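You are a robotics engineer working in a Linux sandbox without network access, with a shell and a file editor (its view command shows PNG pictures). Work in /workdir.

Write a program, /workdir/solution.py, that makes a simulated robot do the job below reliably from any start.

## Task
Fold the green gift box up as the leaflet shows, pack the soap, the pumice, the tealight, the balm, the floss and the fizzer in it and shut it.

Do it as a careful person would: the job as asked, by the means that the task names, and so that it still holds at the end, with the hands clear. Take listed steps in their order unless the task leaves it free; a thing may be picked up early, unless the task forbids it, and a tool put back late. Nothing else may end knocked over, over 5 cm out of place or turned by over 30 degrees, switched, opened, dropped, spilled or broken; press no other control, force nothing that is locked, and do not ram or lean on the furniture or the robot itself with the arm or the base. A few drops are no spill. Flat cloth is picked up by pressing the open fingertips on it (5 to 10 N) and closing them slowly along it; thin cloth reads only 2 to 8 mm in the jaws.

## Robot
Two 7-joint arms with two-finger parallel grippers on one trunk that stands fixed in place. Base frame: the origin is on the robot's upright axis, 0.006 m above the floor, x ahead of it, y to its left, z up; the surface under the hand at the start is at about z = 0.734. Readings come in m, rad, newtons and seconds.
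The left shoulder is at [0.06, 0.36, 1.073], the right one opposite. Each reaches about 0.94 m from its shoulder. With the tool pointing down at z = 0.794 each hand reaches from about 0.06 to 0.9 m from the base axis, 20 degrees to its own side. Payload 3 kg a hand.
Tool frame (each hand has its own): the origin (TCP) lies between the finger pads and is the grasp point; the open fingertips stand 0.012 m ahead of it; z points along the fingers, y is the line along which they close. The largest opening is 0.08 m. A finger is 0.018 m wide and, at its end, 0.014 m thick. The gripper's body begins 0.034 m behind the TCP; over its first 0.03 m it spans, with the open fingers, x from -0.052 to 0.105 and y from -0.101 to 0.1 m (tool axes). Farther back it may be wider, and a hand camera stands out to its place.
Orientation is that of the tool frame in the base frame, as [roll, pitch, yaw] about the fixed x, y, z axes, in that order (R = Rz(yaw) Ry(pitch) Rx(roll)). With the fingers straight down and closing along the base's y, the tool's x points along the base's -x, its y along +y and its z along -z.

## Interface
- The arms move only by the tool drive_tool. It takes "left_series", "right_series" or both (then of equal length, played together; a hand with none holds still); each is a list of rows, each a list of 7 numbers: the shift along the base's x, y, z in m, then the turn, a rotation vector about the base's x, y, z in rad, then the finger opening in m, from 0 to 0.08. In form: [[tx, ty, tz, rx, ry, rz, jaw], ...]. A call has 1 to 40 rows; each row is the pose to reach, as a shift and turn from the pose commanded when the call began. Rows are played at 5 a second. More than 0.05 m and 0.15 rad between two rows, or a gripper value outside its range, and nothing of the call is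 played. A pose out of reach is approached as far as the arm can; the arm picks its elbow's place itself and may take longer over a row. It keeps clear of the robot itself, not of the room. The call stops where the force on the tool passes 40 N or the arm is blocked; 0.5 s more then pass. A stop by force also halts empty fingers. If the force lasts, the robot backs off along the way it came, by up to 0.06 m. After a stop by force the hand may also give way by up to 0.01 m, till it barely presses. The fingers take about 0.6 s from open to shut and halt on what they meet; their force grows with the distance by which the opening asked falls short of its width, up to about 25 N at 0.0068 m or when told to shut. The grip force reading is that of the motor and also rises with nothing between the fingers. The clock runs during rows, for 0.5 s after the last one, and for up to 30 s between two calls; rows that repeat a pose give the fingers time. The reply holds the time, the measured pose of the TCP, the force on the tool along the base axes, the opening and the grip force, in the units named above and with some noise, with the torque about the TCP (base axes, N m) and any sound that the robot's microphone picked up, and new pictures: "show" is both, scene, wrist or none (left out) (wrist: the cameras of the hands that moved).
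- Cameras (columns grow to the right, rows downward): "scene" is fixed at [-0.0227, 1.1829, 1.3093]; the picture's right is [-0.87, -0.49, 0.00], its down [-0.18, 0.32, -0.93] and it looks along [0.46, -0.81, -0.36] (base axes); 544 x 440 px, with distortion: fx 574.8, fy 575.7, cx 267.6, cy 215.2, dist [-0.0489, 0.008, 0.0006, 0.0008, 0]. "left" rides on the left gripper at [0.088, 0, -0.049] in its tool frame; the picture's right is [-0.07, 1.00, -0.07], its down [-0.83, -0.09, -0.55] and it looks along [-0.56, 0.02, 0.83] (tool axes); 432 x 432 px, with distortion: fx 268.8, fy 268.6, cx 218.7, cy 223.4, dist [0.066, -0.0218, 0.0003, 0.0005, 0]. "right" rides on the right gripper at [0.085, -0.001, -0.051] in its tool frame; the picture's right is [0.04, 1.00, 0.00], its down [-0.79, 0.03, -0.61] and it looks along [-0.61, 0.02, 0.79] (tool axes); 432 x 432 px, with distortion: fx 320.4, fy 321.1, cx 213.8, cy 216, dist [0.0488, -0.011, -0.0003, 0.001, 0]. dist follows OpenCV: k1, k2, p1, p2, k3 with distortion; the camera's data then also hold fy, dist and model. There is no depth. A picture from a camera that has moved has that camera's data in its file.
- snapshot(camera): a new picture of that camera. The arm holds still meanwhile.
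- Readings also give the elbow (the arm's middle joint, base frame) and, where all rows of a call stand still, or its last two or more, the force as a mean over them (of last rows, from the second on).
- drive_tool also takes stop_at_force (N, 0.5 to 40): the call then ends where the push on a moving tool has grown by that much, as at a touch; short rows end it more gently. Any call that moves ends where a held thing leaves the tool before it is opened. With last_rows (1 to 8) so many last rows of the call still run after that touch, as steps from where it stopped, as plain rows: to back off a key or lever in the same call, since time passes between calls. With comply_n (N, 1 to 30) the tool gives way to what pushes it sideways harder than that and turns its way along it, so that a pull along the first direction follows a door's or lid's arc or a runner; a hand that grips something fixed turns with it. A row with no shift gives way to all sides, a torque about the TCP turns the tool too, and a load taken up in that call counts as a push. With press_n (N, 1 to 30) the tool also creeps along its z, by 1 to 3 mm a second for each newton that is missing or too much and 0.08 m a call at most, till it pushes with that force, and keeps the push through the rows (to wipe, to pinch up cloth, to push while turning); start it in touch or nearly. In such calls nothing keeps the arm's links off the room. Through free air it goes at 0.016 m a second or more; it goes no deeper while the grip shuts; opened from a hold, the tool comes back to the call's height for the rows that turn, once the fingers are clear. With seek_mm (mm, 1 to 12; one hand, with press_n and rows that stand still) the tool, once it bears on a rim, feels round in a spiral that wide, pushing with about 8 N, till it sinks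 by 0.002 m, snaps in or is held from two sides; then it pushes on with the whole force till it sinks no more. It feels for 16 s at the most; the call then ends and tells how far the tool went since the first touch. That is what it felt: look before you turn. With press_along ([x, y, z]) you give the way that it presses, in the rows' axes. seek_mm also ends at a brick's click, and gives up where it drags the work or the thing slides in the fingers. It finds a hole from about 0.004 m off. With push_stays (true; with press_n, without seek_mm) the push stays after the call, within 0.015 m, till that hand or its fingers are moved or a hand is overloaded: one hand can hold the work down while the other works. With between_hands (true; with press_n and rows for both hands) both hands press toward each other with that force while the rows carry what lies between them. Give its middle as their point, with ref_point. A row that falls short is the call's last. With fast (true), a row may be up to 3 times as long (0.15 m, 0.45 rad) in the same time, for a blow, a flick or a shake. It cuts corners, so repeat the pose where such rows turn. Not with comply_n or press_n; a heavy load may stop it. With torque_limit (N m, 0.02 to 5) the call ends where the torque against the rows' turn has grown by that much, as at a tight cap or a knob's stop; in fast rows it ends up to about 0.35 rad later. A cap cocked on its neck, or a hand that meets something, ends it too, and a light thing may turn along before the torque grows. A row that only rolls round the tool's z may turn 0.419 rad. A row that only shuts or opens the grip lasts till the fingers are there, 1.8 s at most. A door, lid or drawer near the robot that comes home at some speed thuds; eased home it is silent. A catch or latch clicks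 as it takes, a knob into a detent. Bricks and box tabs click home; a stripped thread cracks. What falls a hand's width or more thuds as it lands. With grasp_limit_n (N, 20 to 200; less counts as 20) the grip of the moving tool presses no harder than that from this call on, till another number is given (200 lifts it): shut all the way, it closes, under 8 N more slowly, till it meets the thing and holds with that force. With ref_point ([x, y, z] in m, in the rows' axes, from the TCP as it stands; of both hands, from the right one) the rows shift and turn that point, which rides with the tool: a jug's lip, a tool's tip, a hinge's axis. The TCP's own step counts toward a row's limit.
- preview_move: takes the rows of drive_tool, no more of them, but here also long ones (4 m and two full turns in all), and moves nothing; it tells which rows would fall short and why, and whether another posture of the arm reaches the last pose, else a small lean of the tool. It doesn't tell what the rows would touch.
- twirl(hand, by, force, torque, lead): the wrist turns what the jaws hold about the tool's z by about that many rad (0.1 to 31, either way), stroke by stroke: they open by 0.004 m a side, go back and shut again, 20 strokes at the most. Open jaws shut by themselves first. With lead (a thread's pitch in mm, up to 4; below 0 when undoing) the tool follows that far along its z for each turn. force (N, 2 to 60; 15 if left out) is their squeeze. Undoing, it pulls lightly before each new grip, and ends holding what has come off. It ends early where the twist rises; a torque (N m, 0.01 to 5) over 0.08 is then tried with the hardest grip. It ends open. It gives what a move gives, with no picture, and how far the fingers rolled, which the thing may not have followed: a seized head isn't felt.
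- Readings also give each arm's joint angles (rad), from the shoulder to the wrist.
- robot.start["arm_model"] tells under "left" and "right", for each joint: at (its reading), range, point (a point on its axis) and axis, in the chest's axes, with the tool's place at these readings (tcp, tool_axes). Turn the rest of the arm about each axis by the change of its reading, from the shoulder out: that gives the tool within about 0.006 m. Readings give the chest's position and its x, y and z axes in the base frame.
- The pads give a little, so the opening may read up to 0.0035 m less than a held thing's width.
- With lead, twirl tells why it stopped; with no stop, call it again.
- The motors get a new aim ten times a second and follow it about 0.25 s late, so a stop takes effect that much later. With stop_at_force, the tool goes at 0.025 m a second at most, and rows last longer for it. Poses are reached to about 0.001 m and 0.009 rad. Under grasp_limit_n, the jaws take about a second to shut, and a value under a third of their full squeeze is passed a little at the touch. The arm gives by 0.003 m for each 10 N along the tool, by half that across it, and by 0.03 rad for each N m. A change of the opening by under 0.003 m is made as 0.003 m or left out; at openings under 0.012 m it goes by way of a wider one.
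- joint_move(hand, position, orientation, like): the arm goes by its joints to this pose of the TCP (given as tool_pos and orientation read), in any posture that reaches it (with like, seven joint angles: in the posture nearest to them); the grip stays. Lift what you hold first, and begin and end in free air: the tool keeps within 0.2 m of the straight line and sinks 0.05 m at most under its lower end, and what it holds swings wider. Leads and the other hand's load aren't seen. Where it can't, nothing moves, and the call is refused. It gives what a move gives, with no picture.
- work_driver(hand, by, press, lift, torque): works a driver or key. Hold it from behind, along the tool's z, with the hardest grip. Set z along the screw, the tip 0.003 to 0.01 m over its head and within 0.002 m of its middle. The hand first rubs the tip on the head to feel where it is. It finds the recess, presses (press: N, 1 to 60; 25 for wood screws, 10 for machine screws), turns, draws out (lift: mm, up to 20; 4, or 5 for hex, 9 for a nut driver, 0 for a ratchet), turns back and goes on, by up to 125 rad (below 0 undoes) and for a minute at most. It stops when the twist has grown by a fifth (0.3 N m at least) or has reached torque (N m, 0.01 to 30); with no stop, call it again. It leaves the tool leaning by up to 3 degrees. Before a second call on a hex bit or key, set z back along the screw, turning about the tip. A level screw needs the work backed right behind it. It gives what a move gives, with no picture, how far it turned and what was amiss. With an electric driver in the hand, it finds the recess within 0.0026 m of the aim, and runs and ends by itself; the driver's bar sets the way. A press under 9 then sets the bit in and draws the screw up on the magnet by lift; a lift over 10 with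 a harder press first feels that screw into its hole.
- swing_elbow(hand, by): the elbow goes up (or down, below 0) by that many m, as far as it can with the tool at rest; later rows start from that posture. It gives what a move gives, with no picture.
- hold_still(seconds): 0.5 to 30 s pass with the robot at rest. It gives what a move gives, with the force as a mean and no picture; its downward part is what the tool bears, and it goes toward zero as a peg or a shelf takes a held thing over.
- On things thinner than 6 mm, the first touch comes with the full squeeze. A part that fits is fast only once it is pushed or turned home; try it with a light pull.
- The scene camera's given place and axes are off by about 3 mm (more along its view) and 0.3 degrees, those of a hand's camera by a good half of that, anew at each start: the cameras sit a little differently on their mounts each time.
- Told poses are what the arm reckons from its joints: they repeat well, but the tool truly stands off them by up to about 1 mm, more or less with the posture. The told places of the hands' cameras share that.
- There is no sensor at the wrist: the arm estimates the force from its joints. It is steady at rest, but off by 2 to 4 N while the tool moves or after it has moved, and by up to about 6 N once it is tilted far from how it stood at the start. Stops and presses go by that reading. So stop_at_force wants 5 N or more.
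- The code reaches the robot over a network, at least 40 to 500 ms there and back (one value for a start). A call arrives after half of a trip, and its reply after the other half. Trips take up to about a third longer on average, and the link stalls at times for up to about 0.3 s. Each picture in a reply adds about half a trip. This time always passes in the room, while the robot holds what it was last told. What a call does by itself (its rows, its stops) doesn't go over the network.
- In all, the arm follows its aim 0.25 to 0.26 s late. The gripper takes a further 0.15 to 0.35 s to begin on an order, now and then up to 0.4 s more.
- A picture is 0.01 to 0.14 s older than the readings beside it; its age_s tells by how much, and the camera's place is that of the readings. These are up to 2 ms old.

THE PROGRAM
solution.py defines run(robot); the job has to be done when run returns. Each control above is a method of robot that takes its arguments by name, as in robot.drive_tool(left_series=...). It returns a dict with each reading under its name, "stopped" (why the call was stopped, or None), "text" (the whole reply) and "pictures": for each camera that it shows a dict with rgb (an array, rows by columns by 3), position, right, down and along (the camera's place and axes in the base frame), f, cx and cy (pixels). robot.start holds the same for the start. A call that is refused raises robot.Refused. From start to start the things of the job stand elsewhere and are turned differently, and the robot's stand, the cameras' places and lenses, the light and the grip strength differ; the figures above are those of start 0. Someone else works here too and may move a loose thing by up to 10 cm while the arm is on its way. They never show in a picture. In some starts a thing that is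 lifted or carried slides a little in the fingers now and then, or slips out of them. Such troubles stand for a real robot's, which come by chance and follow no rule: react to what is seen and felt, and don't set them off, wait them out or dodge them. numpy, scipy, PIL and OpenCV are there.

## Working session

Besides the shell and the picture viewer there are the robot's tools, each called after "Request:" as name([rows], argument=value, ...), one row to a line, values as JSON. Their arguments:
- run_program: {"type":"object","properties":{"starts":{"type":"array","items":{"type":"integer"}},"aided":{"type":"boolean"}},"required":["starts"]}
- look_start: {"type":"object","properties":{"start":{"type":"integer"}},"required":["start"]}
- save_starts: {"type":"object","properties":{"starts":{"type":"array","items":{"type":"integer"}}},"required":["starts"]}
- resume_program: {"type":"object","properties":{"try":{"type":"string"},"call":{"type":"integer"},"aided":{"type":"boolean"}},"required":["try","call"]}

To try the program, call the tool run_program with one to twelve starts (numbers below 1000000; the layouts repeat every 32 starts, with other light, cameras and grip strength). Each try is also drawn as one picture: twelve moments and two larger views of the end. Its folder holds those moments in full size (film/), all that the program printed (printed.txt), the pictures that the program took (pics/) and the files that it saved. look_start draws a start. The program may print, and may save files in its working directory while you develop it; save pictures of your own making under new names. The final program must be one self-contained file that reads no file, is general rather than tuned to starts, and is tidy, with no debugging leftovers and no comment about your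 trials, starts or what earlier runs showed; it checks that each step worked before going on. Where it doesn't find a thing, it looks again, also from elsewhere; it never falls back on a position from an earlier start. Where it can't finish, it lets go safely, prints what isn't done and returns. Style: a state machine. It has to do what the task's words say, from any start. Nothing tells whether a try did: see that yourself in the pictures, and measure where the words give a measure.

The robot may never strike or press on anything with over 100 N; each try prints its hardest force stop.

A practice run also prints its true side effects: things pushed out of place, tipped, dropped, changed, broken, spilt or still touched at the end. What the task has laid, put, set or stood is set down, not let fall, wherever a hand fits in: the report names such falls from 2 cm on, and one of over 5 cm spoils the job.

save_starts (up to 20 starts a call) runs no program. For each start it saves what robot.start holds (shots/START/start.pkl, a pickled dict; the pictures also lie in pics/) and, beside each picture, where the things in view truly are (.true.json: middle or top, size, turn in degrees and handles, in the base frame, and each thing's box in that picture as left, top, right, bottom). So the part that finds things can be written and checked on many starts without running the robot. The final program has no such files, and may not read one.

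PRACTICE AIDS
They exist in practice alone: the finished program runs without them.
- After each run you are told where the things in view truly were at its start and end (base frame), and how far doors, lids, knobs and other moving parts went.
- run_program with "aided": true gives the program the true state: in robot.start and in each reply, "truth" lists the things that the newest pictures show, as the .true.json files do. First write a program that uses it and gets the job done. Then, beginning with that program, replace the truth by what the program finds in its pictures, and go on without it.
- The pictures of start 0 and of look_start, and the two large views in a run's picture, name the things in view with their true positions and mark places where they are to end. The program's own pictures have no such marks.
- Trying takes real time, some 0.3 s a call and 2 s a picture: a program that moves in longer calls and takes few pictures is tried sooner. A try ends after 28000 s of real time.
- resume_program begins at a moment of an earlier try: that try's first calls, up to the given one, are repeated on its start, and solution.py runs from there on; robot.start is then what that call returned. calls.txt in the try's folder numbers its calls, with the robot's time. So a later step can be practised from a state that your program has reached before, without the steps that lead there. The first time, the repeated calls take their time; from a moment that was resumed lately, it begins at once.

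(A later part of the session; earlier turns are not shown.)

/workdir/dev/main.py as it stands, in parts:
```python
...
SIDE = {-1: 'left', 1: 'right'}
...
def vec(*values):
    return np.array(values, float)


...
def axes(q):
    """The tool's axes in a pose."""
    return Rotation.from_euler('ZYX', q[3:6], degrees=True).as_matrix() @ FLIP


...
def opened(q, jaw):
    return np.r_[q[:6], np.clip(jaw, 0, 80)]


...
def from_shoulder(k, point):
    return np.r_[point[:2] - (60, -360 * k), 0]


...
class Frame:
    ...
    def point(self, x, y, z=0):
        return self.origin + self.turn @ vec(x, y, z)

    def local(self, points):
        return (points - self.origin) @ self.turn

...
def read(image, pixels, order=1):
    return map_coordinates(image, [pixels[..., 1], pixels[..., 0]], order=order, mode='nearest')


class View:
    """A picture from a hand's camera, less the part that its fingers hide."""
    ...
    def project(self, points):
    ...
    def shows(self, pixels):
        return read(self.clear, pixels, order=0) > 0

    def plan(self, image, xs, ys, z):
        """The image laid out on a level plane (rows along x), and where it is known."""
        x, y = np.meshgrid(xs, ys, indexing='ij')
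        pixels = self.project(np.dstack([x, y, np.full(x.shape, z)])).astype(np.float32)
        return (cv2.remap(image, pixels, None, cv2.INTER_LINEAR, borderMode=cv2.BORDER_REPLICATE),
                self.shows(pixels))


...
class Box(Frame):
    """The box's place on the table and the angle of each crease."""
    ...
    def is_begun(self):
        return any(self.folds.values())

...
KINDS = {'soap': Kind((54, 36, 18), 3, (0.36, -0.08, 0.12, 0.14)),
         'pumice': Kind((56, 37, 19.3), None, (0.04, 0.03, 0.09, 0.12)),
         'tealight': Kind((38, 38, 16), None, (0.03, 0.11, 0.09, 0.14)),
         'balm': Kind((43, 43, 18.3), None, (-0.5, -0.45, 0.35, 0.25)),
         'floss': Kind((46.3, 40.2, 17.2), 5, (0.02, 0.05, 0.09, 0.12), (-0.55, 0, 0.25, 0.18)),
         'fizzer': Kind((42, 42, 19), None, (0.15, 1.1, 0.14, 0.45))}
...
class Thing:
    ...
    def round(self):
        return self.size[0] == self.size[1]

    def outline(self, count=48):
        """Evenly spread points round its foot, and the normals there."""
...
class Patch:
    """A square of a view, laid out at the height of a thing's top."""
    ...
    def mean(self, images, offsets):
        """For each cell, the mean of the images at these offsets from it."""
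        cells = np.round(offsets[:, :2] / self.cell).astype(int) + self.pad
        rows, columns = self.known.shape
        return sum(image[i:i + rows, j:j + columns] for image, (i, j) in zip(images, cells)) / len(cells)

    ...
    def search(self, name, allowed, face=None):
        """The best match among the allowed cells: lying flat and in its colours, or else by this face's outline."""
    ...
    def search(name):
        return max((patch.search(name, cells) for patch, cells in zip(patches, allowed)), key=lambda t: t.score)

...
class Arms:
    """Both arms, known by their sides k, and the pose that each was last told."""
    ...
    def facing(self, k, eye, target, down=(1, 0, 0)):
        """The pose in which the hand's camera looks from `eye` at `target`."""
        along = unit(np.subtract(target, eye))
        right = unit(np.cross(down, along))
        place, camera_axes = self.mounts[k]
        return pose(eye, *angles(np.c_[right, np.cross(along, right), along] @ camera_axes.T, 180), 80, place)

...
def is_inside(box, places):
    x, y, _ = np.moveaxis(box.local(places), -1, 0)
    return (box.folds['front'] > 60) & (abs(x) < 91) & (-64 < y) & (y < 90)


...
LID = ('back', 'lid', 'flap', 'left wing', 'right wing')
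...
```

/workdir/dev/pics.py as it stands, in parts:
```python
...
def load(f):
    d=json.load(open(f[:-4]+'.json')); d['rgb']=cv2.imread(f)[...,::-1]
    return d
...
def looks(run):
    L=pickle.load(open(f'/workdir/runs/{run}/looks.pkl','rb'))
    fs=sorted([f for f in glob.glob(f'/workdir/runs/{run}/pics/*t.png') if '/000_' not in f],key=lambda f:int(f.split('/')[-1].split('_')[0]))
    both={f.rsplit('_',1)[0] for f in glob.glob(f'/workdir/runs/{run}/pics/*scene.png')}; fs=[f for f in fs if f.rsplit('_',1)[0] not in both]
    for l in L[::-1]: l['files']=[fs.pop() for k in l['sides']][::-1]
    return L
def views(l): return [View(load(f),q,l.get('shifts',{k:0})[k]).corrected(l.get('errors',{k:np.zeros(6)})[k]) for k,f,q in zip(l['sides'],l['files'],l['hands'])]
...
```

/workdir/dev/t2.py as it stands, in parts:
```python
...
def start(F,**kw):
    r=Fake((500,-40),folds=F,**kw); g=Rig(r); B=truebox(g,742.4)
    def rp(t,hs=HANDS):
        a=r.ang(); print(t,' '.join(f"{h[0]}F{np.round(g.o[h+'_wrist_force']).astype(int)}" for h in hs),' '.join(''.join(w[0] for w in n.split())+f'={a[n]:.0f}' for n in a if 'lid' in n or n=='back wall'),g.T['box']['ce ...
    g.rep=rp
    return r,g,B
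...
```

```bash
cd /workdir/dev && cat > t40.py <<'E'
from pics import *
L=looks('063_start40')
S=[l for l in L if l['by']=='survey']
print(len(S),[l['n'] for l in S])
T=L[-1]['T']
for n,t in T.items():
    if 'centre' in t and 'now' not in t: print(n,t['centre'],t.get('size'))
ims=[]
for l in S[:4]:
    row=[]
    for f,v in zip(l['files'],views(l)):
        im=cv2.imread(f)
        for p,c in ((1000*np.array(T['tealight']['centre']),(0,255,0)),(vec(946,-200,l['table']+16),(0,0,255))):
            cv2.circle(im,tuple(np.int32(v.project(p))),22,c,1)
        row.append(im)
    ims.append(np.vstack(row))
cv2.imwrite('/tmp/m.png',np.hstack(ims))
E
python t40.py
```

```text
4 [4, 7, 10, 13]
box [0.57, -0.008, 0.742] [0.183, 0.128, 0.003]
soap [0.547, -0.003, 0.754] [0.053, 0.036, 0.019]
pumice [0.559, 0.043, 0.753] [0.052, 0.034, 0.018]
tealight [0.843, 0.001, 0.749] [0.041, 0.041, 0.015]
balm [0.654, 0.259, 0.75] [0.045, 0.045, 0.019]
floss [0.533, -0.41, 0.749] [0.045, 0.039, 0.016]
fizzer [0.564, 0.268, 0.751] [0.039, 0.039, 0.02]
leaflet [1.055, -0.024, 0.873] [0.42, 0.193, 0.265]
```

View /tmp/m.png

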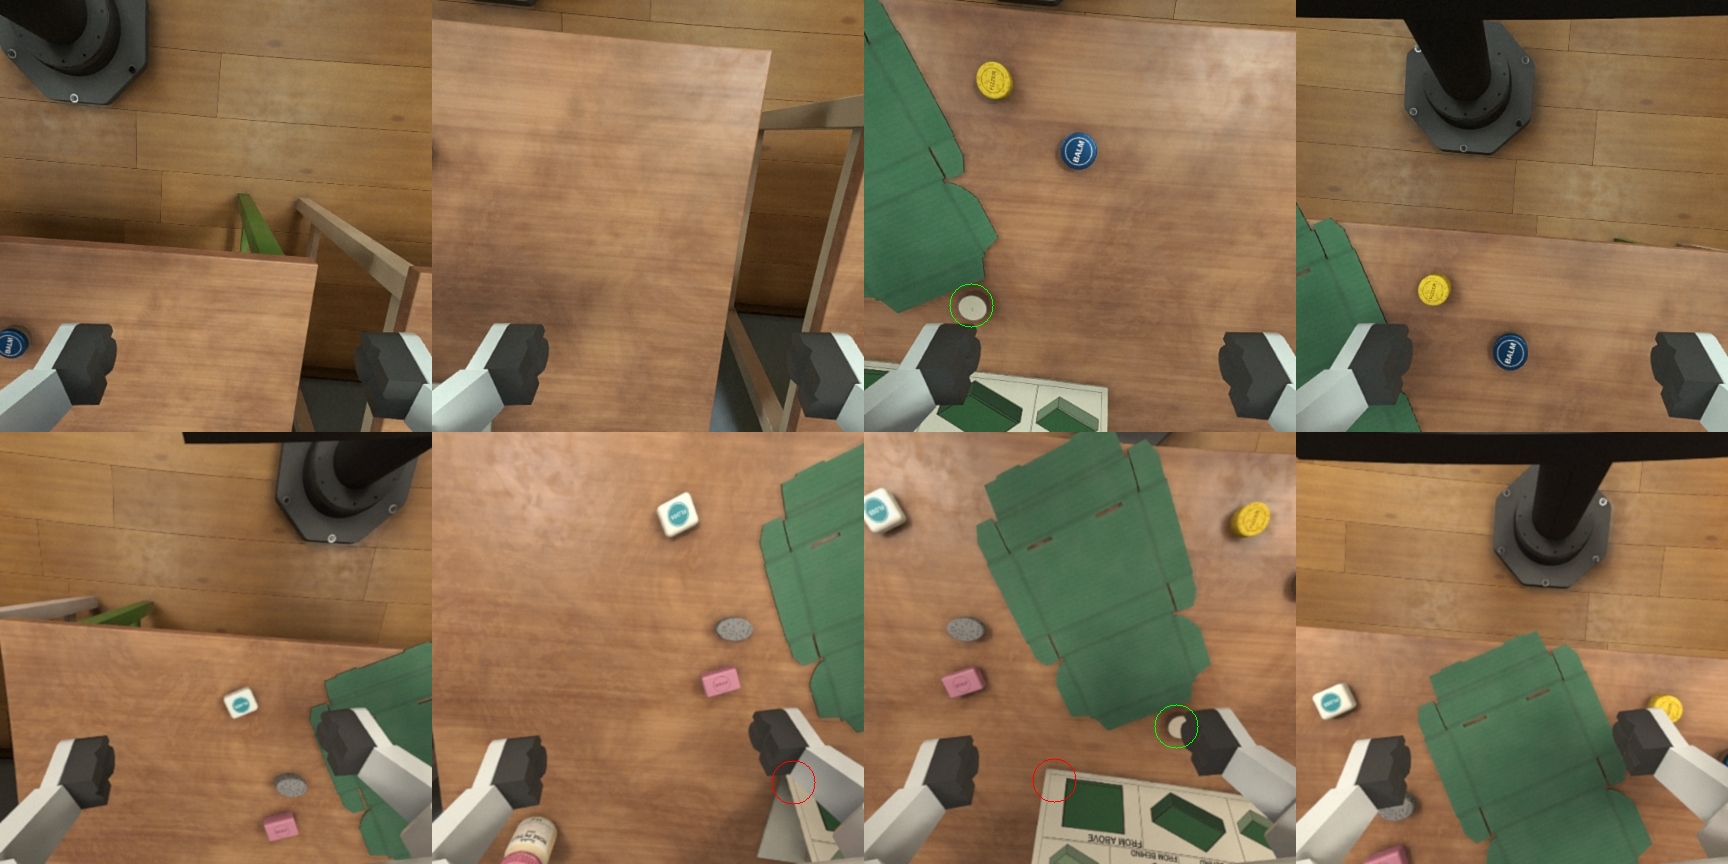

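```bash
cd /workdir/dev && ls ../runs/*/looks.pkl | sed 's/.*runs.//;s/.looks.pkl//' | tr '\n' ' '; cat > gal.py <<'E'
from pics import *
import sys,os
name=sys.argv[1]; by=sys.argv[2].split(','); runs=[r for r in sorted(os.listdir('../runs')) if r[:3]>=sys.argv[3] and os.path.exists(f'../runs/{r}/looks.pkl')]
ims=[]; seen=set()
for r in runs[::-1]:
    if r.split('_')[1] in seen: continue
    try: L=looks(r)
    except Exception as e: continue
    c=0
    for l in L:
        if l['by'] not in by or name not in l['fresh']: continue
        seen.add(r.split('_')[1])
        t=l['T'][name]; p=1000*np.array(t['centre'])
        for f,v in zip(l['files'],views(l)):
            if not v.shows(v.project(p[None]))[0] or c>=int(sys.argv[4]): continue
            xs,ys=(np.arange(a-36,a+36,0.6) for a in p[:2])
            im,_=v.plan(cv2.imread(f),xs,ys,p[2]+500*t['size'][2]); c+=1
            cv2.putText(im,r.split('start')[1]+f" {1000*t['size'][0]:.0f}",(2,12),0,.4,(255,255,255)); ims.append(im)
while len(ims)%14: ims.append(0*ims[0])
cv2.imwrite('/tmp/m.png',np.vstack([np.hstack(ims[i:i+14]) for i in range(0,len(ims),14)]))
E
python gal.py tealight survey,look_down 040 5
```

```text
045_start2 047_start2 048_start2 054_start2 055_start2 056_start2 057_start2 058_start2 059_start2 060_start11 060_start14 060_start6 060_start9 061_start6 062_start6 063_start33 063_start35 063_start37 063_start40 063_start47 063_start50 063_start61 063_start62 
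```

View /tmp/m.png

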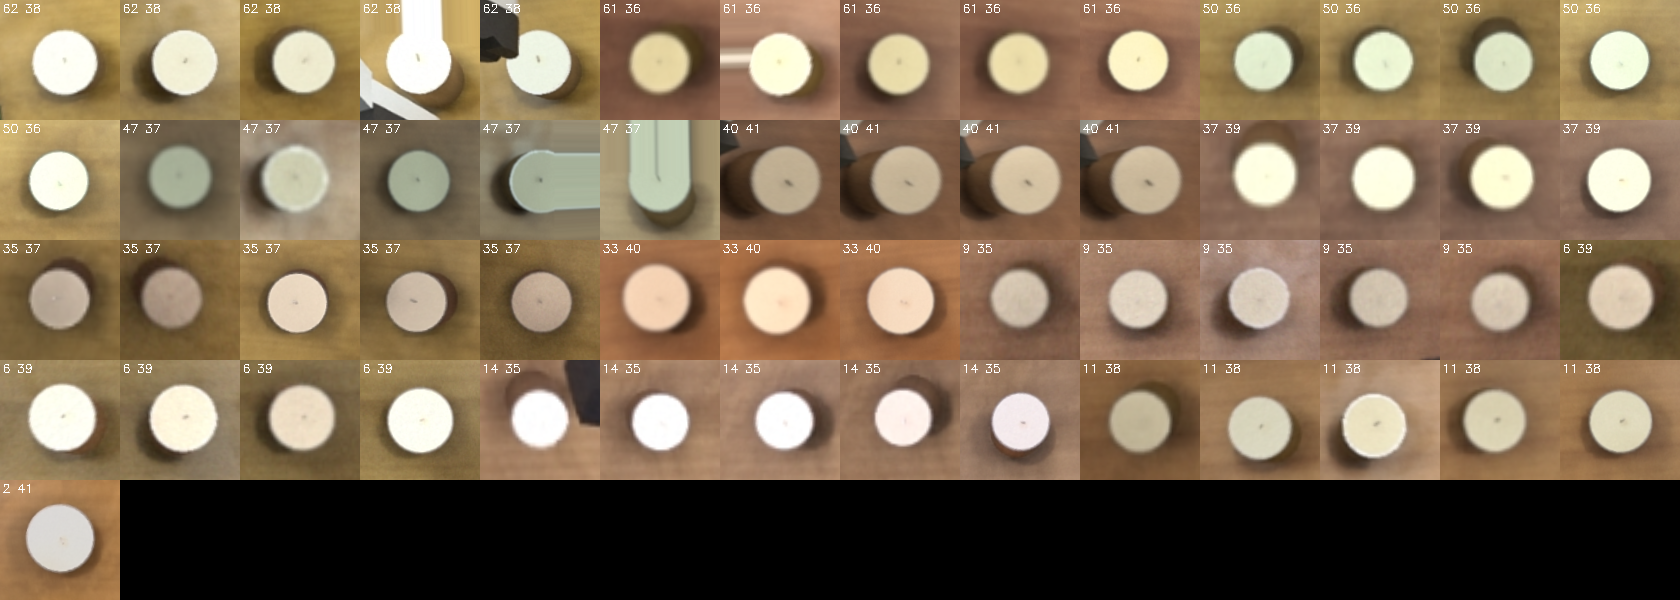

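```bash
cd /workdir/dev && cat > col.py <<'E'
from pics import *
import sys,os
runs=[r for r in sorted(os.listdir('../runs')) if r[:3]>='059' and os.path.exists(f'../runs/{r}/looks.pkl') and r[:3] not in('061','062')]
rows=[]; ims=[]
for r in runs:
    L=looks(r); shown=0
    for l in L:
        if l['by'] not in('survey','look_down'): continue
        for k,f,v,q in zip(l['sides'],l['files'],views(l),l['hands']):
            hid=cv2.erode(np.uint8(v.clear==0),np.ones((15,15)),borderValue=0)>0
            c=v.colour[hid]; b=c[:,0]; sel=(b>np.percentile(b,65))&(b<np.percentile(b,90)); w=np.median(c[sel],0)
            if shown<2 and l['by']=='survey' and len(ims)<8:
                im=cv2.imread(f); m=np.zeros(hid.shape,bool); m[hid]=sel; im[m]=(0,0,255); im[cv2.Canny(np.uint8(v.clear)*255,10,20)>0]=(0,255,0); ims.append(im[250:]); shown+=1
            for n in KINDS:
                if n not in l['fresh']: continue
                t=l['T'][n]; p=1000*np.array(t['centre'])
                if t['tilt']>3 or np.linalg.norm(p[:2]-1000*np.array(l['T']['box']['centre'][:2]))<(230 if l['box'] and l['box'].is_begun() else 0): continue
                th=Thing(n,p+(0,0,500*t['size'][2]),t['yaw']); ring=th.outline(16)[0]
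                if not v.shows(v.project(ring)).all(): continue
                px=v.project(th.place+0.8*(ring-th.place)); col=np.median([read(v.colour[...,i],px) for i in range(3)],1)
                rows.append((r,k,n,col,w))
pickle.dump(rows,open('/tmp/col.pkl','wb'))
cv2.imwrite('/tmp/m.png',np.vstack([np.hstack(ims[:4]),np.hstack(ims[4:8])]))
np.set_printoptions(precision=2)
for n in KINDS:
    a=np.array([c for r,k,m,c,w in rows if m==n]); w=np.array([w for r,k,m,c,w in rows if m==n])
    print(n,len(a),'raw',np.percentile(a[:,1:],[2,50,98],axis=0).T.ravel(),'bal',np.percentile((a-w),[2,50,98],axis=0).T.ravel())
E
python col.py; cat > t40.py <<'E'
from pics import *
L=looks('063_start40')
S=[l for l in L if l['by']=='survey']
l=S[2]; v=views(l)[0]; p=1000*np.array(l['T']['tealight']['centre']); p[2]=l['table']
P=Patch(v,p,60); print(P.search('tealight',np.ones(P.known.shape)))
print(P.known[15:45,15:45].mean(), P.colour[30,30]); print(v.eye + v.axes[:, 2] * (l['table'] - v.eye[2]) / v.axes[2, 2])
E
python t40.py
```

```text
soap 52 raw [ 0.21  0.36  0.41 -0.14 -0.09  0.06] bal [-0.25  0.07  0.28  0.18  0.33  0.4  -0.37 -0.1  -0.01]
pumice 55 raw [-0.08  0.05  0.11 -0.06  0.01  0.1 ] bal [-0.35 -0.08  0.12 -0.24  0.01  0.05 -0.4  -0.01  0.02]
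tealight 59 raw [-0.05  0.04  0.13  0.    0.11  0.21] bal [ 0.03  0.28  0.53 -0.11  0.02  0.07 -0.17  0.08  0.13]
balm 57 raw [-0.77 -0.28 -0.05 -0.62 -0.37 -0.22] bal [-1.27 -0.72 -0.19 -0.96 -0.34 -0.07 -0.99 -0.4  -0.23]
floss 56 raw [-0.06  0.03  0.1   0.01  0.06  0.16] bal [-0.07  0.23  0.56 -0.19  0.01  0.11 -0.57  0.02  0.11]
fizzer 63 raw [0.01 0.15 0.24 0.64 0.91 1.27] bal [-0.09  0.18  0.59 -0.1   0.11  0.2   0.5   0.81  1.23]
Thing(name='tealight', place=array([838.,   5., 736.]), yaw=0, scale=1.0, face=(0, 1, 2), score=np.float64(0.18194799551329233))
0.56 [5.2 0.  0.1]
[720.9 159.3 736. ]
```

View /tmp/m.png

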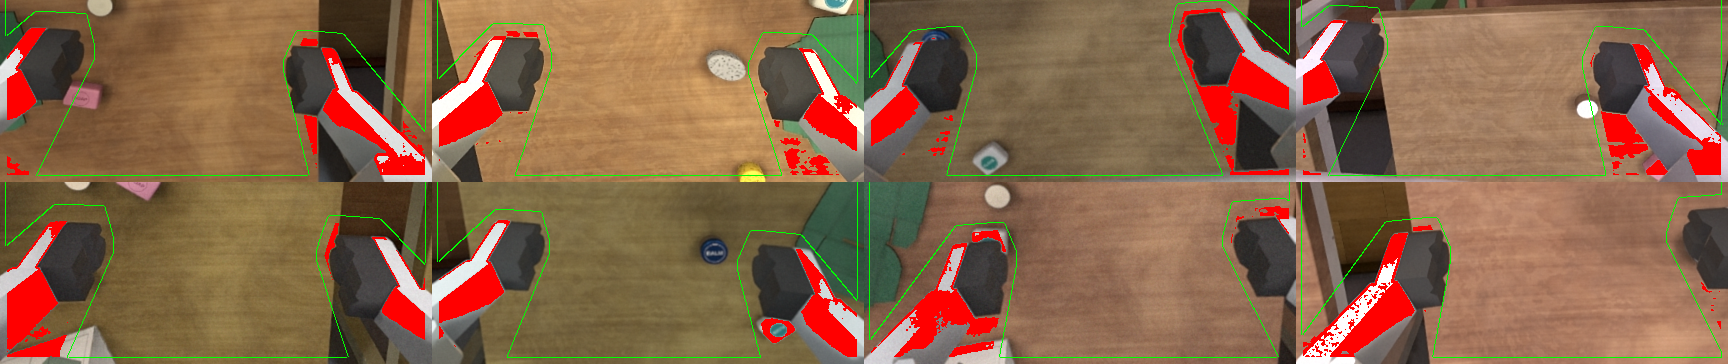

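```bash
cd /workdir/dev && nproc && cat > lay32.py <<'E'
from pics import *
import os
P=[];fs=[]
for s in range(32):
    d=f'/workdir/shots/{s}'
    st=pickle.load(open(d+'/start.pkl','rb')); fs+=[round(st['pictures'][h]['f']) for h in('left','right')]
    T={}
    for f in glob.glob(d+'/pics/*.true.json'):
        j=json.load(open(f))
        for t in (j['things'] if isinstance(j,dict) else j): T[t['name']]=t
    it=np.array([T[n]['centre'] for n in KINDS if n in T])*1000
    oth={n:(np.round(np.array(t['centre'])[:2]*1000).astype(int).tolist(),) for n,t in T.items() if 'centre' in t and n not in KINDS and 'gift box' not in n}
    print(s,len(it),'x',it[:,0].min().round(),it[:,0].max().round(),'y',it[:,1].min().round(),it[:,1].max().round(),'r',np.hypot(*it[:,:2].T).max().round(),'sh',max(min(np.linalg.norm(from_shoulder(k,p)) for k in SIDE) for p in it).round(),oth)
print(min(fs),max(fs))
E
python lay32.py
```

```text
2
0 6 x 511.0 740.0 y -177.0 454.0 r 763.0 sh 719.0 {}
1 6 x 504.0 742.0 y -322.0 240.0 r 791.0 sh 687.0 {}
2 6 x 498.0 712.0 y -448.0 302.0 r 746.0 sh 666.0 {}
3 6 x 465.0 808.0 y -499.0 150.0 r 809.0 sh 813.0 {}
4 6 x 451.0 692.0 y -318.0 297.0 r 737.0 sh 641.0 {}
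5 6 x 671.0 862.0 y -248.0 386.0 r 877.0 sh 826.0 {}
6 6 x 432.0 742.0 y -329.0 332.0 r 774.0 sh 696.0 {}
7 6 x 395.0 749.0 y -206.0 308.0 r 772.0 sh 711.0 {}
8 6 x 533.0 842.0 y -411.0 154.0 r 842.0 sh 860.0 {}
9 6 x 369.0 614.0 y -198.0 404.0 r 676.0 sh 609.0 {}
10 6 x 502.0 657.0 y -563.0 187.0 r 793.0 sh 645.0 {}
11 6 x 458.0 807.0 y -335.0 273.0 r 857.0 sh 751.0 {}
12 6 x 394.0 607.0 y -213.0 406.0 r 667.0 sh 558.0 {}
13 6 x 437.0 725.0 y -306.0 235.0 r 787.0 sh 667.0 {}
14 6 x 565.0 807.0 y -320.0 305.0 r 834.0 sh 767.0 {}
15 6 x 402.0 609.0 y -408.0 369.0 r 712.0 sh 564.0 {}
16 6 x 512.0 713.0 y -394.0 259.0 r 813.0 sh 654.0 {}
17 6 x 518.0 766.0 y -451.0 188.0 r 782.0 sh 753.0 {}
18 6 x 440.0 726.0 y -266.0 252.0 r 765.0 sh 677.0 {}
19 6 x 481.0 728.0 y -333.0 302.0 r 750.0 sh 694.0 {}
20 6 x 461.0 649.0 y -313.0 355.0 r 692.0 sh 601.0 {}
21 6 x 429.0 530.0 y -503.0 245.0 r 706.0 sh 546.0 {}
22 6 x 468.0 703.0 y -469.0 168.0 r 766.0 sh 673.0 {}
23 6 x 412.0 716.0 y -280.0 289.0 r 752.0 sh 697.0 {}
24 6 x 491.0 720.0 y -310.0 367.0 r 796.0 sh 660.0 {}
25 6 x 466.0 770.0 y -453.0 242.0 r 771.0 sh 776.0 {}
26 6 x 518.0 706.0 y -307.0 386.0 r 770.0 sh 648.0 {}
27 6 x 469.0 697.0 y -275.0 378.0 r 777.0 sh 637.0 {}
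28 6 x 556.0 702.0 y -420.0 328.0 r 775.0 sh 643.0 {}
29 6 x 505.0 683.0 y -420.0 394.0 r 732.0 sh 631.0 {}
30 6 x 558.0 847.0 y -201.0 418.0 r 871.0 sh 853.0 {}
31 6 x 386.0 666.0 y -352.0 270.0 r 753.0 sh 606.0 {}
257 332
```

```bash
cd /workdir/dev && cat > cov.py <<'E'
from pics import *
class R: pass
def cover(S,starts,H=410,jaw=80):
    out=[]
    for s in starts:
        r=R(); r.start=pickle.load(open(f'/workdir/shots/{s}/start.pkl','rb')); a=Arms(r)
        xs,ys=np.arange(250,1000,4.),np.arange(-700,700,4.); cnt=0
        for x,y,tx,ty in S:
            for k in SIDE:
                q=opened(a.facing(k,(x,-k*y,736+H),(tx,-k*ty,736)),jaw); p=dict(r.start['pictures'][SIDE[k]]); pl,ca=a.mounts[k]
                A=axes(q)@ca; p.update(position=(q[:3]+axes(q)@pl)/1000,right=A[:,0],down=A[:,1],along=A[:,2],f=332,fy=332)
                v=View(p,q); _,kn=v.plan(v.green,xs,ys,754); cnt=cnt+cv2.erode(np.uint8(kn),cv2.getStructuringElement(cv2.MORPH_ELLIPSE,(15,15)))
                if s==starts[0] and k==1: print(q.round())
        X,Y=np.meshgrid(xs,ys,indexing='ij'); zone=(X>350)&(abs(Y)<600)&(np.hypot(X,Y)<900)
        print(s,[(cnt[zone]==i).mean().round(3) for i in range(2)])
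        im=np.array([(0,0,255),(0,255,255),(0,200,0),(200,100,0)],np.uint8)[np.minimum(cnt,3)]; im[~zone]//=2; out.append(im)
    return np.hstack(out)
old=((340, 450, 450,450), (600, 450, 720,450), (600, 160, 720,160), (450, 160, 460,160))
A=((420,430,480,430),(600,430,720,430),(640,300,850,330),(640,160,850,70),(560,160,640,130),(450,160,470,130))
B=((420,430,500,430),(620,430,760,430),(640,160,840,100),(560,160,660,220),(450,160,480,130))
st=[0,3,8,12]
cv2.imwrite('/tmp/m.png',np.vstack([cover(old,st),cover(A,st),cover(B,st)]))
E
python cov.py
```

```text
[ 400. -453. 1066.  178.  -22.    1.   80.]
[ 662. -453. 1067.  178.  -21.    1.   80.]
[ 662. -163. 1067.  178.  -21.    1.   80.]
[ 489. -163. 1054.  177.  -36.    1.   80.]
0 [np.float64(0.008), np.float64(0.415)]
3 [np.float64(0.019), np.float64(0.45)]
8 [np.float64(0.006), np.float64(0.446)]
12 [np.float64(0.003), np.float64(0.427)]
[ 470. -433. 1059.  178.  -29.    1.   80.]
[ 662. -433. 1067.  178.  -21.    1.   80.]
[ 715. -307. 1080.  177.  -10.    5.   80.]
[ 715. -148. 1080.  180.  -11.  -12.   80.]
[ 614. -156. 1062.  180.  -26.   -4.   80.]
[ 491. -156. 1055.  180.  -35.   -4.   80.]
0 [np.float64(0.0), np.float64(0.206)]
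3 [np.float64(0.0), np.float64(0.212)]
8 [np.float64(0.0), np.float64(0.23)]
12 [np.float64(0.0), np.float64(0.227)]
[ 474. -433. 1062.  178.  -26.    1.   80.]
[ 685. -433. 1070.  178.  -19.    1.   80.]
[ 714. -153. 1079.  180.  -12.   -8.   80.]
[ 618. -174. 1065.  174.  -23.   10.   80.]
[ 494. -156. 1056.  180.  -33.   -4.   80.]
0 [np.float64(0.001), np.float64(0.228)]
3 [np.float64(0.002), np.float64(0.228)]
8 [np.float64(0.0), np.float64(0.255)]
12 [np.float64(0.0), np.float64(0.249)]
```

View /tmp/m.png

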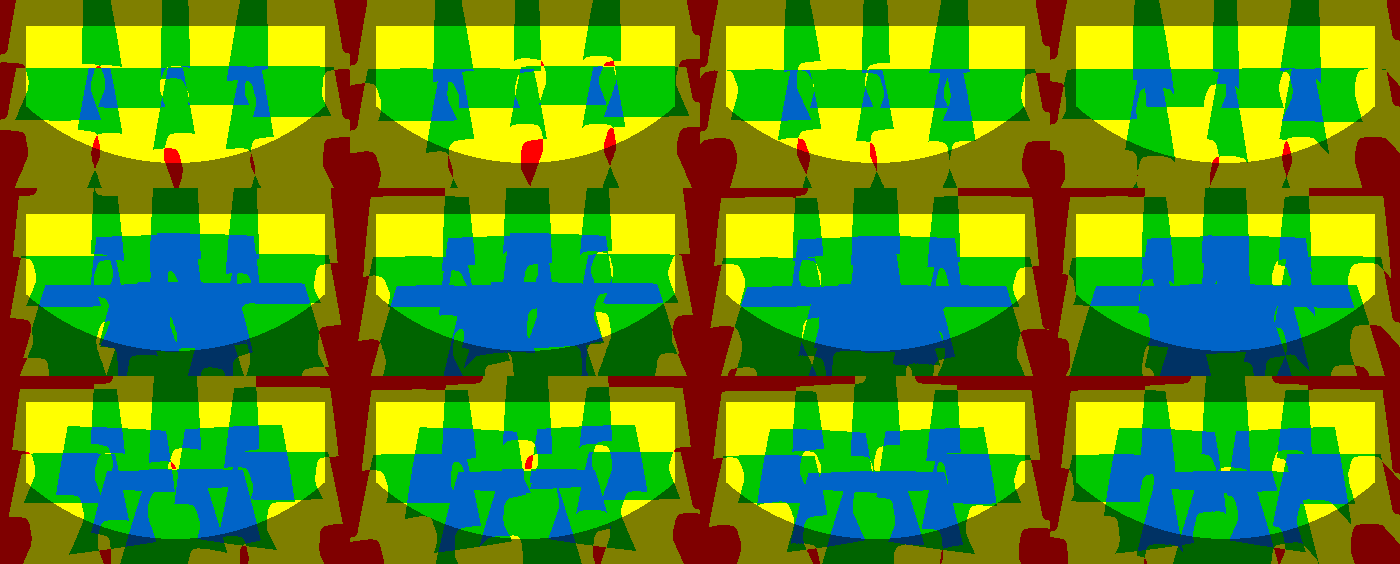

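```bash
cd /workdir/dev && cat > evs.py <<'E'
# true and false scores per single view
from pics import *
import sys,os
from multiprocessing import Pool
runs=[r for r in sorted(os.listdir('../runs')) if r[:3]>=sys.argv[1] and os.path.exists(f'../runs/{r}/looks.pkl') and r[:3] not in('061','062')]
def do(r):
    L=looks(r); out=[]; st=pickle.load(open(f'../runs/{r}/states.pkl','rb')); edge=pickle.loads(st[max(st)]['job'])['edge']
    for i,l in enumerate(L):
        inbox=l['by']=='see_box' and l['names']==LID and any(m['by']=='take' and m['box'].is_begun() for m in L[:i]) and l['box'].folds['lid']<60
        if l['by'] not in('survey','look_down','take') and not inbox: continue
        T=dict(L[min(i+4,len(L)-1)]['T']) if l['n']<20 else {}; T.update(l['T'])
        for k,f,v in zip(l['sides'],l['files'],views(l)):
            z=T['box']['foot_top_z'][0]*1000 if 'box' in T else l['table']; z=L[-1]['table']
            mid=v.eye+v.axes[:,2]*(z-v.eye[2])/v.axes[2,2]
            if inbox:
                b=Box((*1000*np.array(T['box']['centre'][:2]),z),T['box']['yaw'],l['box'].folds); P=Patch(v,b.point(0,10,3),120); ok=is_inside(b,P.places)
            else:
                P=Patch(v,mid,300) if l['by']=='survey' else Patch(v,l['thing'].place,70) if l['by']=='take' else Patch(v,np.r_[l['things'][l['thing']].place[:2],z],150)
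                d=edge.local(P.places)[...,1]; ok=(d>0)&(d<520)
            if not ok.any(): continue
            near={n:np.linalg.norm(P.places[...,:2]-1000*np.array(T[n]['centre'][:2]),axis=2) for n in KINDS if n in T}
            anyt=np.min(list(near.values()),0)
            for n in near:
                t=T[n]; th=Thing(n,1000*np.array(t['centre'])+(0,0,9),t['yaw']); vis=v.shows(v.project(th.outline(16)[0])).all() and (ok&(near[n]<3))[20:-20,20:-20].any()
                a=P.search(n,ok&(near[n]<12)) if vis else None; c=P.search(n,ok&(anyt>30)); o=P.search(n,ok&(anyt<=30)&(near[n]>30))
                out.append((r,l['n'],'box' if inbox else l['by'],f,n,a and a.score,c.score,c.place,o.score,a and np.linalg.norm(a.place[:2]-th.place[:2])))
    return out
if __name__=='__main__':
    rows=sum(Pool(2).map(do,runs,1),[]); pickle.dump(rows,open('/tmp/evs.pkl','wb'))
    np.set_printoptions(precision=2)
    for by in('survey','look_down','take','box'):
        for n in KINDS:
            R=[r for r in rows if r[2]==by and r[4]==n]
            print(by,n,'true',np.percentile([r[5] for r in R if r[5] is not None],[0,5,25,50]),'false',np.sort([r[6] for r in R])[::-1][:4],'other',np.sort([r[8] for r in R])[::-1][:3])
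E
time python evs.py 059
```

```text
survey soap true [0.27 0.47 0.76 0.85] false [0.3  0.23 0.18 0.18] other [0.09 0.05 0.05]
survey pumice true [0.43 0.48 0.87 0.91] false [0.64 0.6  0.56 0.55] other [0.6  0.57 0.54]
survey tealight true [0.45 0.68 0.89 0.94] false [0.53 0.51 0.5  0.46] other [0.7  0.68 0.67]
survey balm true [0.61 0.67 0.79 0.81] false [0.03 0.03 0.02 0.02] other [0.07 0.07 0.07]
survey floss true [0.6  0.63 0.71 0.81] false [0.16 0.12 0.12 0.12] other [0.17 0.17 0.16]
survey fizzer true [0.44 0.48 0.7  0.79] false [0.31 0.3  0.28 0.27] other [0.09 0.08 0.08]
look_down soap true [0.6  0.62 0.83 0.88] false [0.15 0.13 0.13 0.12] other [0.05 0.04 0.04]
look_down pumice true [0.45 0.8  0.93 0.95] false [0.53 0.46 0.34 0.34] other [0.62 0.59 0.56]
look_down tealight true [0.69 0.72 0.82 0.94] false [0.45 0.44 0.44 0.43] other [0.69 0.69 0.69]
look_down balm true [0.75 0.81 0.87 0.91] false [0.02 0.01 0.01 0.01] other [0.08 0.08 0.08]
look_down floss true [0.68 0.71 0.82 0.89] false [0.15 0.12 0.09 0.09] other [0.17 0.12 0.11]
look_down fizzer true [0.46 0.54 0.71 0.84] false [0.22 0.19 0.19 0.15] other [0.06 0.06 0.05]
take soap true [0.36 0.5  0.79 0.85] false [0.22 0.2  0.17 0.16] other [0.05 0.05 0.04]
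take pumice true [0.5  0.67 0.89 0.93] false [0.23 0.23 0.22 0.13] other [0.57 0.49 0.47]
take tealight true [0.59 0.64 0.78 0.91] false [0.37 0.32 0.31 0.2 ] other [0.67 0.64 0.62]
take balm true [0.79 0.82 0.86 0.88] false [0.03 0.01 0.01 0.01] other [0.07 0.06 0.06]
take floss true [0.6  0.62 0.66 0.77] false [0.07 0.04 0.04 0.04] other [0.14 0.11 0.11]
take fizzer true [0.49 0.65 0.75 0.89] false [0.22 0.21 0.15 0.15] other [0.12 0.09 0.08]
box soap true [0.21 0.28 0.65 0.92] false [0.14 0.13 0.13 0.13] other [0.15 0.15 0.15]
box pumice true [0.4  0.59 0.86 0.96] false [0.17 0.16 0.15 0.13] other [0.68 0.67 0.67]
box tealight true [0.72 0.77 0.86 0.95] false [0.21 0.17 0.16 0.15] other [0.8 0.8 0.8]
box balm true [0.72 0.77 0.82 0.85] false [0.07 0.07 0.07 0.06] other [0.11 0.11 0.08]
box floss true [0.61 0.66 0.79 0.85] false [0.13 0.13 0.13 0.12] other [0.18 0.18 0.17]
box fizzer true [0.46 0.63 0.76 0.91] false [0.05 0.05 0.05 0.05] other [0.07 0.06 0.06]
real	1m14.381s
user	2m18.586s
sys	0m0.425s
```

```bash
cd /workdir/dev && cat > evs2.py <<'E'
from pics import *
rows=pickle.load(open('/tmp/evs.pkl','rb')); LL={}
def crop(r,p=None):
    L=LL.setdefault(r[0],None) or looks(r[0]); LL[r[0]]=L
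    i=next(i for i,l in enumerate(L) if r[3] in l['files']); l=L[i]; v=views(l)[l['files'].index(r[3])]
    T=dict(L[min(i+4,len(L)-1)]['T']); T.update(l['T'])
    s=r[5] if p is None else r[6]; p=1000*np.array(T[r[4]]['centre']) if p is None else p
    xs,ys=(np.arange(a-42,a+42,0.7)[:120] for a in p[:2]); im,_=v.plan(cv2.imread(r[3]),xs,ys,L[-1]['table']+18)
    c,_=v.plan(v.colour,xs,ys,L[-1]['table']+18); c=np.median(c[45:75,45:75].reshape(-1,3),0)
    cv2.putText(im,f"{r[0].split('start')[1]} {r[4][:4]} {s:.2f}",(2,12),0,.4,(255,255,255)); cv2.putText(im,f"{c[1]:.2f} {c[2]:.2f}",(2,115),0,.4,(255,255,255)); return im
ims=[]
for n in('soap','pumice','fizzer','tealight'):
    R=sorted([r for r in rows if r[4]==n and r[5] is not None],key=lambda r:r[5]); ims+=[crop(r) for r in R[:14:2]]
for n in('pumice','tealight'):
    R=sorted([r for r in rows if r[4]==n],key=lambda r:-r[6]); ims+=[crop(r,r[7]) for r in R[:14]]
cv2.imwrite('/tmp/m.png',np.vstack([np.hstack(ims[i:i+14]) for i in range(0,len(ims),14)]))
E
python evs2.py; grep -n -A14 "saw balm" ../runs/063_start37/log.txt | cut -c1-170 | tail -32
```

```text
56:  saw balm 0.93 e[-0.3  0.8] w-0 
57-  set_down  F 2 4 
58-> pack 306 t633  box sup 0.87 err [-1.1 -0.6] -0.3 at [-2. 84.] 1 ba 32 li 1/-1 fl 54/57 lw 57/56 rw 58/56
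59-  in: teal 0.99 e[-0.6 -0.1] w2 r5;
60:  saw balm 0.95 e[ 0.6 -0.1] w-0 
61-  slot [2. 1.] room 3.9
62-  set_down  F 1 2 
63-> pack 320 t661  box sup 0.87 err [-1.1 -0.2] -0.2 at [-2. 84.] 2 ba 33 li 1/-1 fl 54/57 lw 58/56 rw 58/56
64-  in: balm 0.93 e[-1.5  2.3] w1 r5;
65-  saw flos 0.86 e[-0.6 -0.3] -0 w-0 
66-  slot [-0. -1.] room 1.2
67-  set_down  F 3 3 
68-> pack 336 t694  box sup 0.86 err [-0.7 -0.9] -0.1 at [ 0. 80.] 1 ba 33 li 1/-1 fl 54/57 lw 58/56 rw 58/56
69-  in: flos 0.89 e[-0.5 -0.8] 1 w-1 r4;
70-  saw fizz 0.87 e[-0.4 -0.5] w1 
71-  slot [-1.  1.] room -0.8
72-  set_down  F 1 3 
73-> pack 350 t725  box sup 0.86 err [-1.  -0.8] -0.2 at [ 0. 80.] 1 ba 33 li 1/-1 fl 54/57 lw 58/56 rw 59/56
74-  in: soap 0.94 e[-0.8  0.4] -0 w0 r6; pumi 0.93 e[-0.3  0.2] -1 w0 r2; teal 0.99 e[-0.3  0.5] w2 r3; balm 0.94 e[-2.4 -4.2] w-4 r7; flos 0.89 e[-0.6 -0.3] 0 w-1 r5; f
```

View /tmp/m.png

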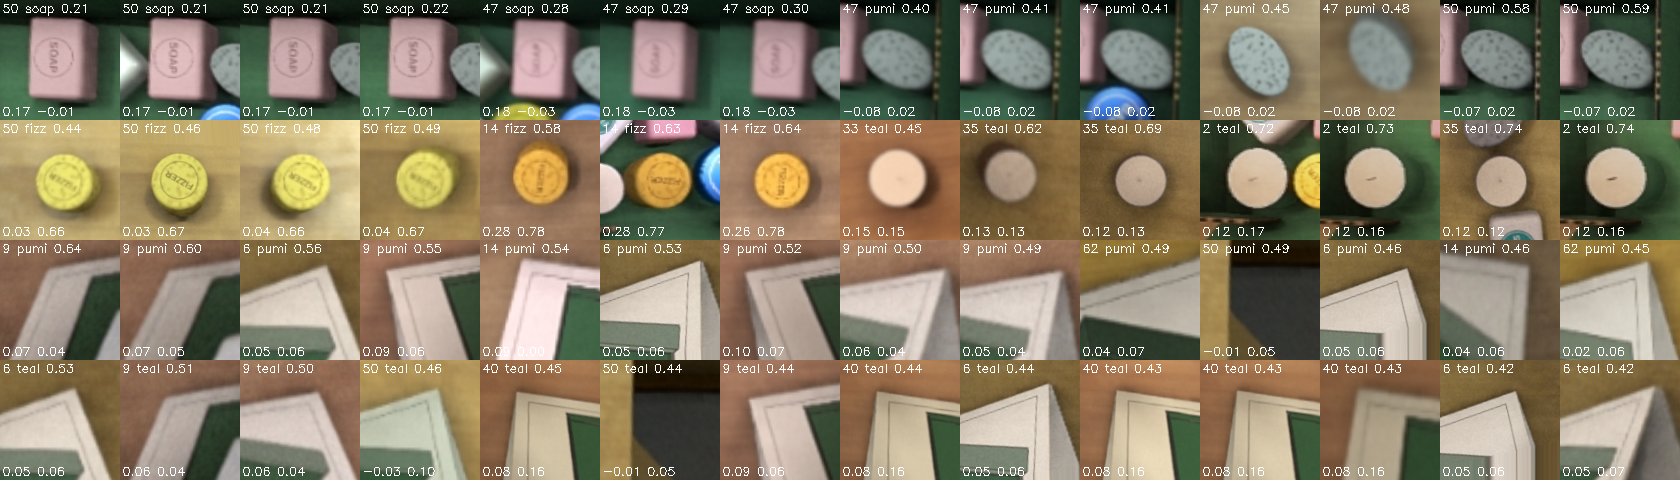

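```bash
cd /workdir/dev && cat > col.py <<'E'
from pics import *
import sys,os
runs=[r for r in sorted(os.listdir('../runs')) if r[:3]>='059' and os.path.exists(f'../runs/{r}/looks.pkl') and r[:3] not in('061','062')]
rows=[]; ims=[]
SETS={'pad':[(x,0,z) for x in(-5,-2,2,5) for z in(8,4,0,-4,-8)],'in':[(x,y,z) for x in(-3,0,3) for y,z in((8,-18),(9,-21),(10,-24))],'side':[(8,y,z) for y in(11,12,13) for z in(-6,-10,-14)]}
for r in runs:
    L=looks(r); shown=0
    for l in L:
        if l['by'] not in('survey','look_down','take','see_box'): continue
        if l['by']=='see_box' and l['names']!=LID: continue
        for k,f,v,q in zip(l['sides'],l['files'],views(l),l['hands']):
            W={}; im=cv2.imread(f)
            for (s,pts),c in zip(SETS.items(),((0,0,255),(0,255,0),(255,0,0))):
                px=v.project(q[:3]+np.array([(x,sg*(q[6]/2+y),z) for x,y,z in pts for sg in(-1,1)])@axes(q).T)
                W[s]=np.median([read(v.colour[...,i],px) for i in range(3)],1)
                for p in px: cv2.circle(im,tuple(np.int32(p)),2,c,-1)
            if shown<1 and l['by']==('take' if len(ims)%2 else 'survey') and len(ims)<12: ims.append(im[230:]); shown+=1
            for n in KINDS:
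                if n not in l['fresh']: continue
                t=l['T'][n]; p=1000*np.array(t['centre']); inb=np.linalg.norm(p[:2]-1000*np.array(l['T']['box']['centre'][:2]))<100
                if t['tilt']>3 or l['by']=='see_box' and (not inb or l['box'].folds['lid']>60): continue
                th=Thing(n,p+(0,0,500*t['size'][2]),t['yaw']); ring=th.outline(16)[0]
                if not v.shows(v.project(ring)).all(): continue
                for nn,fr in((n,.8),(n+'C',.4)):
                    px=v.project(th.place+fr*(ring-th.place)); col=np.median([read(v.colour[...,i],px) for i in range(3)],1); rows.append((r,k,nn,col,W,inb))
cv2.imwrite('/tmp/m.png',np.vstack([np.hstack(ims[i:i+4]) for i in(0,4,8)]))
np.set_printoptions(precision=2)
for n in list(KINDS)+['flossC','balmC']:
  for inb in(False,True):
    a=np.array([r[3] for r in rows if r[2]==n and r[5]==inb]); print(n,inb,len(a),'raw',np.percentile(a[:,1:],[1,50,99],axis=0).T.ravel(),end='')
    for s in SETS: w=np.array([r[4][s] for r in rows if r[2]==n and r[5]==inb]); print('',s,np.percentile((a-w)[:,1:],[1,50,99],axis=0).T.ravel(),end='')
    print()
E
python col.py
```

```text
soap False 72 raw [ 0.2   0.36  0.42 -0.15 -0.09  0.07] pad [ 0.12  0.26  0.36 -0.26 -0.15 -0.04] in [ 0.07  0.28  0.44 -0.48 -0.15 -0.01] side [ 0.19  0.33  0.41 -0.2  -0.1   0.01]
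soap True 146 raw [ 0.17  0.32  0.43 -0.13 -0.06  0.07] pad [ 0.13  0.25  0.31 -0.23 -0.13 -0.07] in [ 0.09  0.26  0.37 -0.42 -0.11 -0.01] side [ 0.18  0.29  0.36 -0.17 -0.07 -0.01]
pumice False 73 raw [-0.08  0.05  0.13 -0.07  0.01  0.1 ] pad [-0.1  -0.04  0.02 -0.13 -0.07 -0.01] in [-0.23  0.    0.22 -0.36 -0.09  0.04] side [-0.06  0.01  0.07 -0.08 -0.01  0.03]
pumice True 124 raw [-0.08  0.03  0.13 -0.07  0.02  0.1 ] pad [-0.06 -0.04 -0.02 -0.1  -0.06 -0.04] in [-0.23 -0.01  0.03 -0.31 -0.02  0.02] side [-0.03 -0.    0.02 -0.05 -0.02  0.01]
tealight False 77 raw [-0.06  0.04  0.14 -0.    0.11  0.24] pad [-0.14 -0.02  0.04 -0.07  0.03  0.11] in [-0.2  -0.    0.23 -0.24  0.04  0.17] side [-0.04  0.02  0.08  0.01  0.09  0.16]
tealight True 94 raw [-0.05  0.06  0.12  0.03  0.12  0.22] pad [-0.05 -0.01  0.02  0.    0.04  0.07] in [-0.19  0.01  0.07 -0.2   0.08  0.11] side [-0.    0.03  0.06  0.06  0.09  0.14]
balm False 79 raw [-0.8  -0.29 -0.05 -0.63 -0.39 -0.18] pad [-0.96 -0.37 -0.11 -0.8  -0.45 -0.28] in [-1.   -0.36 -0.03 -0.89 -0.51 -0.22] side [-0.89 -0.32 -0.04 -0.7  -0.39 -0.21]
balm True 67 raw [-0.67 -0.34 -0.22 -0.51 -0.38 -0.28] pad [-0.71 -0.41 -0.26 -0.63 -0.45 -0.34] in [-0.77 -0.45 -0.19 -0.75 -0.43 -0.31] side [-0.68 -0.38 -0.21 -0.58 -0.4  -0.31]
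floss False 74 raw [-0.06  0.03  0.11  0.01  0.06  0.16] pad [-0.13 -0.03  0.02 -0.15 -0.04  0.08] in [-0.22 -0.    0.11 -0.27 -0.01  0.11] side [-0.07  0.01  0.09 -0.07  0.02  0.12]
floss True 44 raw [-0.09  0.03  0.09 -0.04  0.05  0.15] pad [-0.1  -0.05 -0.02 -0.09 -0.03  0.  ] in [-0.22 -0.02  0.03 -0.26  0.    0.05] side [-0.05 -0.01  0.02 -0.04  0.02  0.04]
fizzer False 85 raw [0.01 0.16 0.26 0.64 0.92 1.3 ] pad [-0.12  0.07  0.17  0.52  0.8   1.16] in [-0.12  0.1   0.29  0.45  0.73  1.2 ] side [-0.02  0.11  0.21  0.61  0.85  1.26]
fizzer True 22 raw [0.02 0.15 0.25 0.63 0.92 1.18] pad [-0.03  0.07  0.15  0.56  0.8   1.09] in [-0.09  0.09  0.16  0.51  0.72  1.09] side [0.02 0.11 0.19 0.6  0.84 1.16]
flossC False 74 raw [-0.96 -0.59 -0.26 -0.09  0.02  0.14] pad [-1.09 -0.64 -0.31 -0.23 -0.1   0.05] in [-1.05 -0.63 -0.29 -0.33 -0.06  0.02] side [-1.05 -0.6  -0.26 -0.15 -0.03  0.08]
flossC True 44 raw [-0.6  -0.45 -0.28 -0.09  0.01  0.12] pad [-0.65 -0.51 -0.36 -0.2  -0.06  0.02] in [-0.72 -0.48 -0.32 -0.36 -0.03  0.06] side [-0.64 -0.47 -0.33 -0.12 -0.03  0.05]
balmC False 79 raw [-0.83 -0.6  -0.18 -0.64 -0.57 -0.31] pad [-0.96 -0.66 -0.31 -0.8  -0.64 -0.37] in [-1.07 -0.62 -0.24 -0.9  -0.65 -0.35] side [-0.91 -0.6  -0.26 -0.7  -0.58 -0.32]
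balmC True 67 raw [-0.85 -0.54 -0.24 -0.57 -0.48 -0.23] pad [-0.89 -0.62 -0.35 -0.65 -0.54 -0.3 ] in [-0.94 -0.61 -0.3  -0.86 -0.53 -0.27] side [-0.85 -0.58 -0.31 -0.6  -0.51 -0.27]
```

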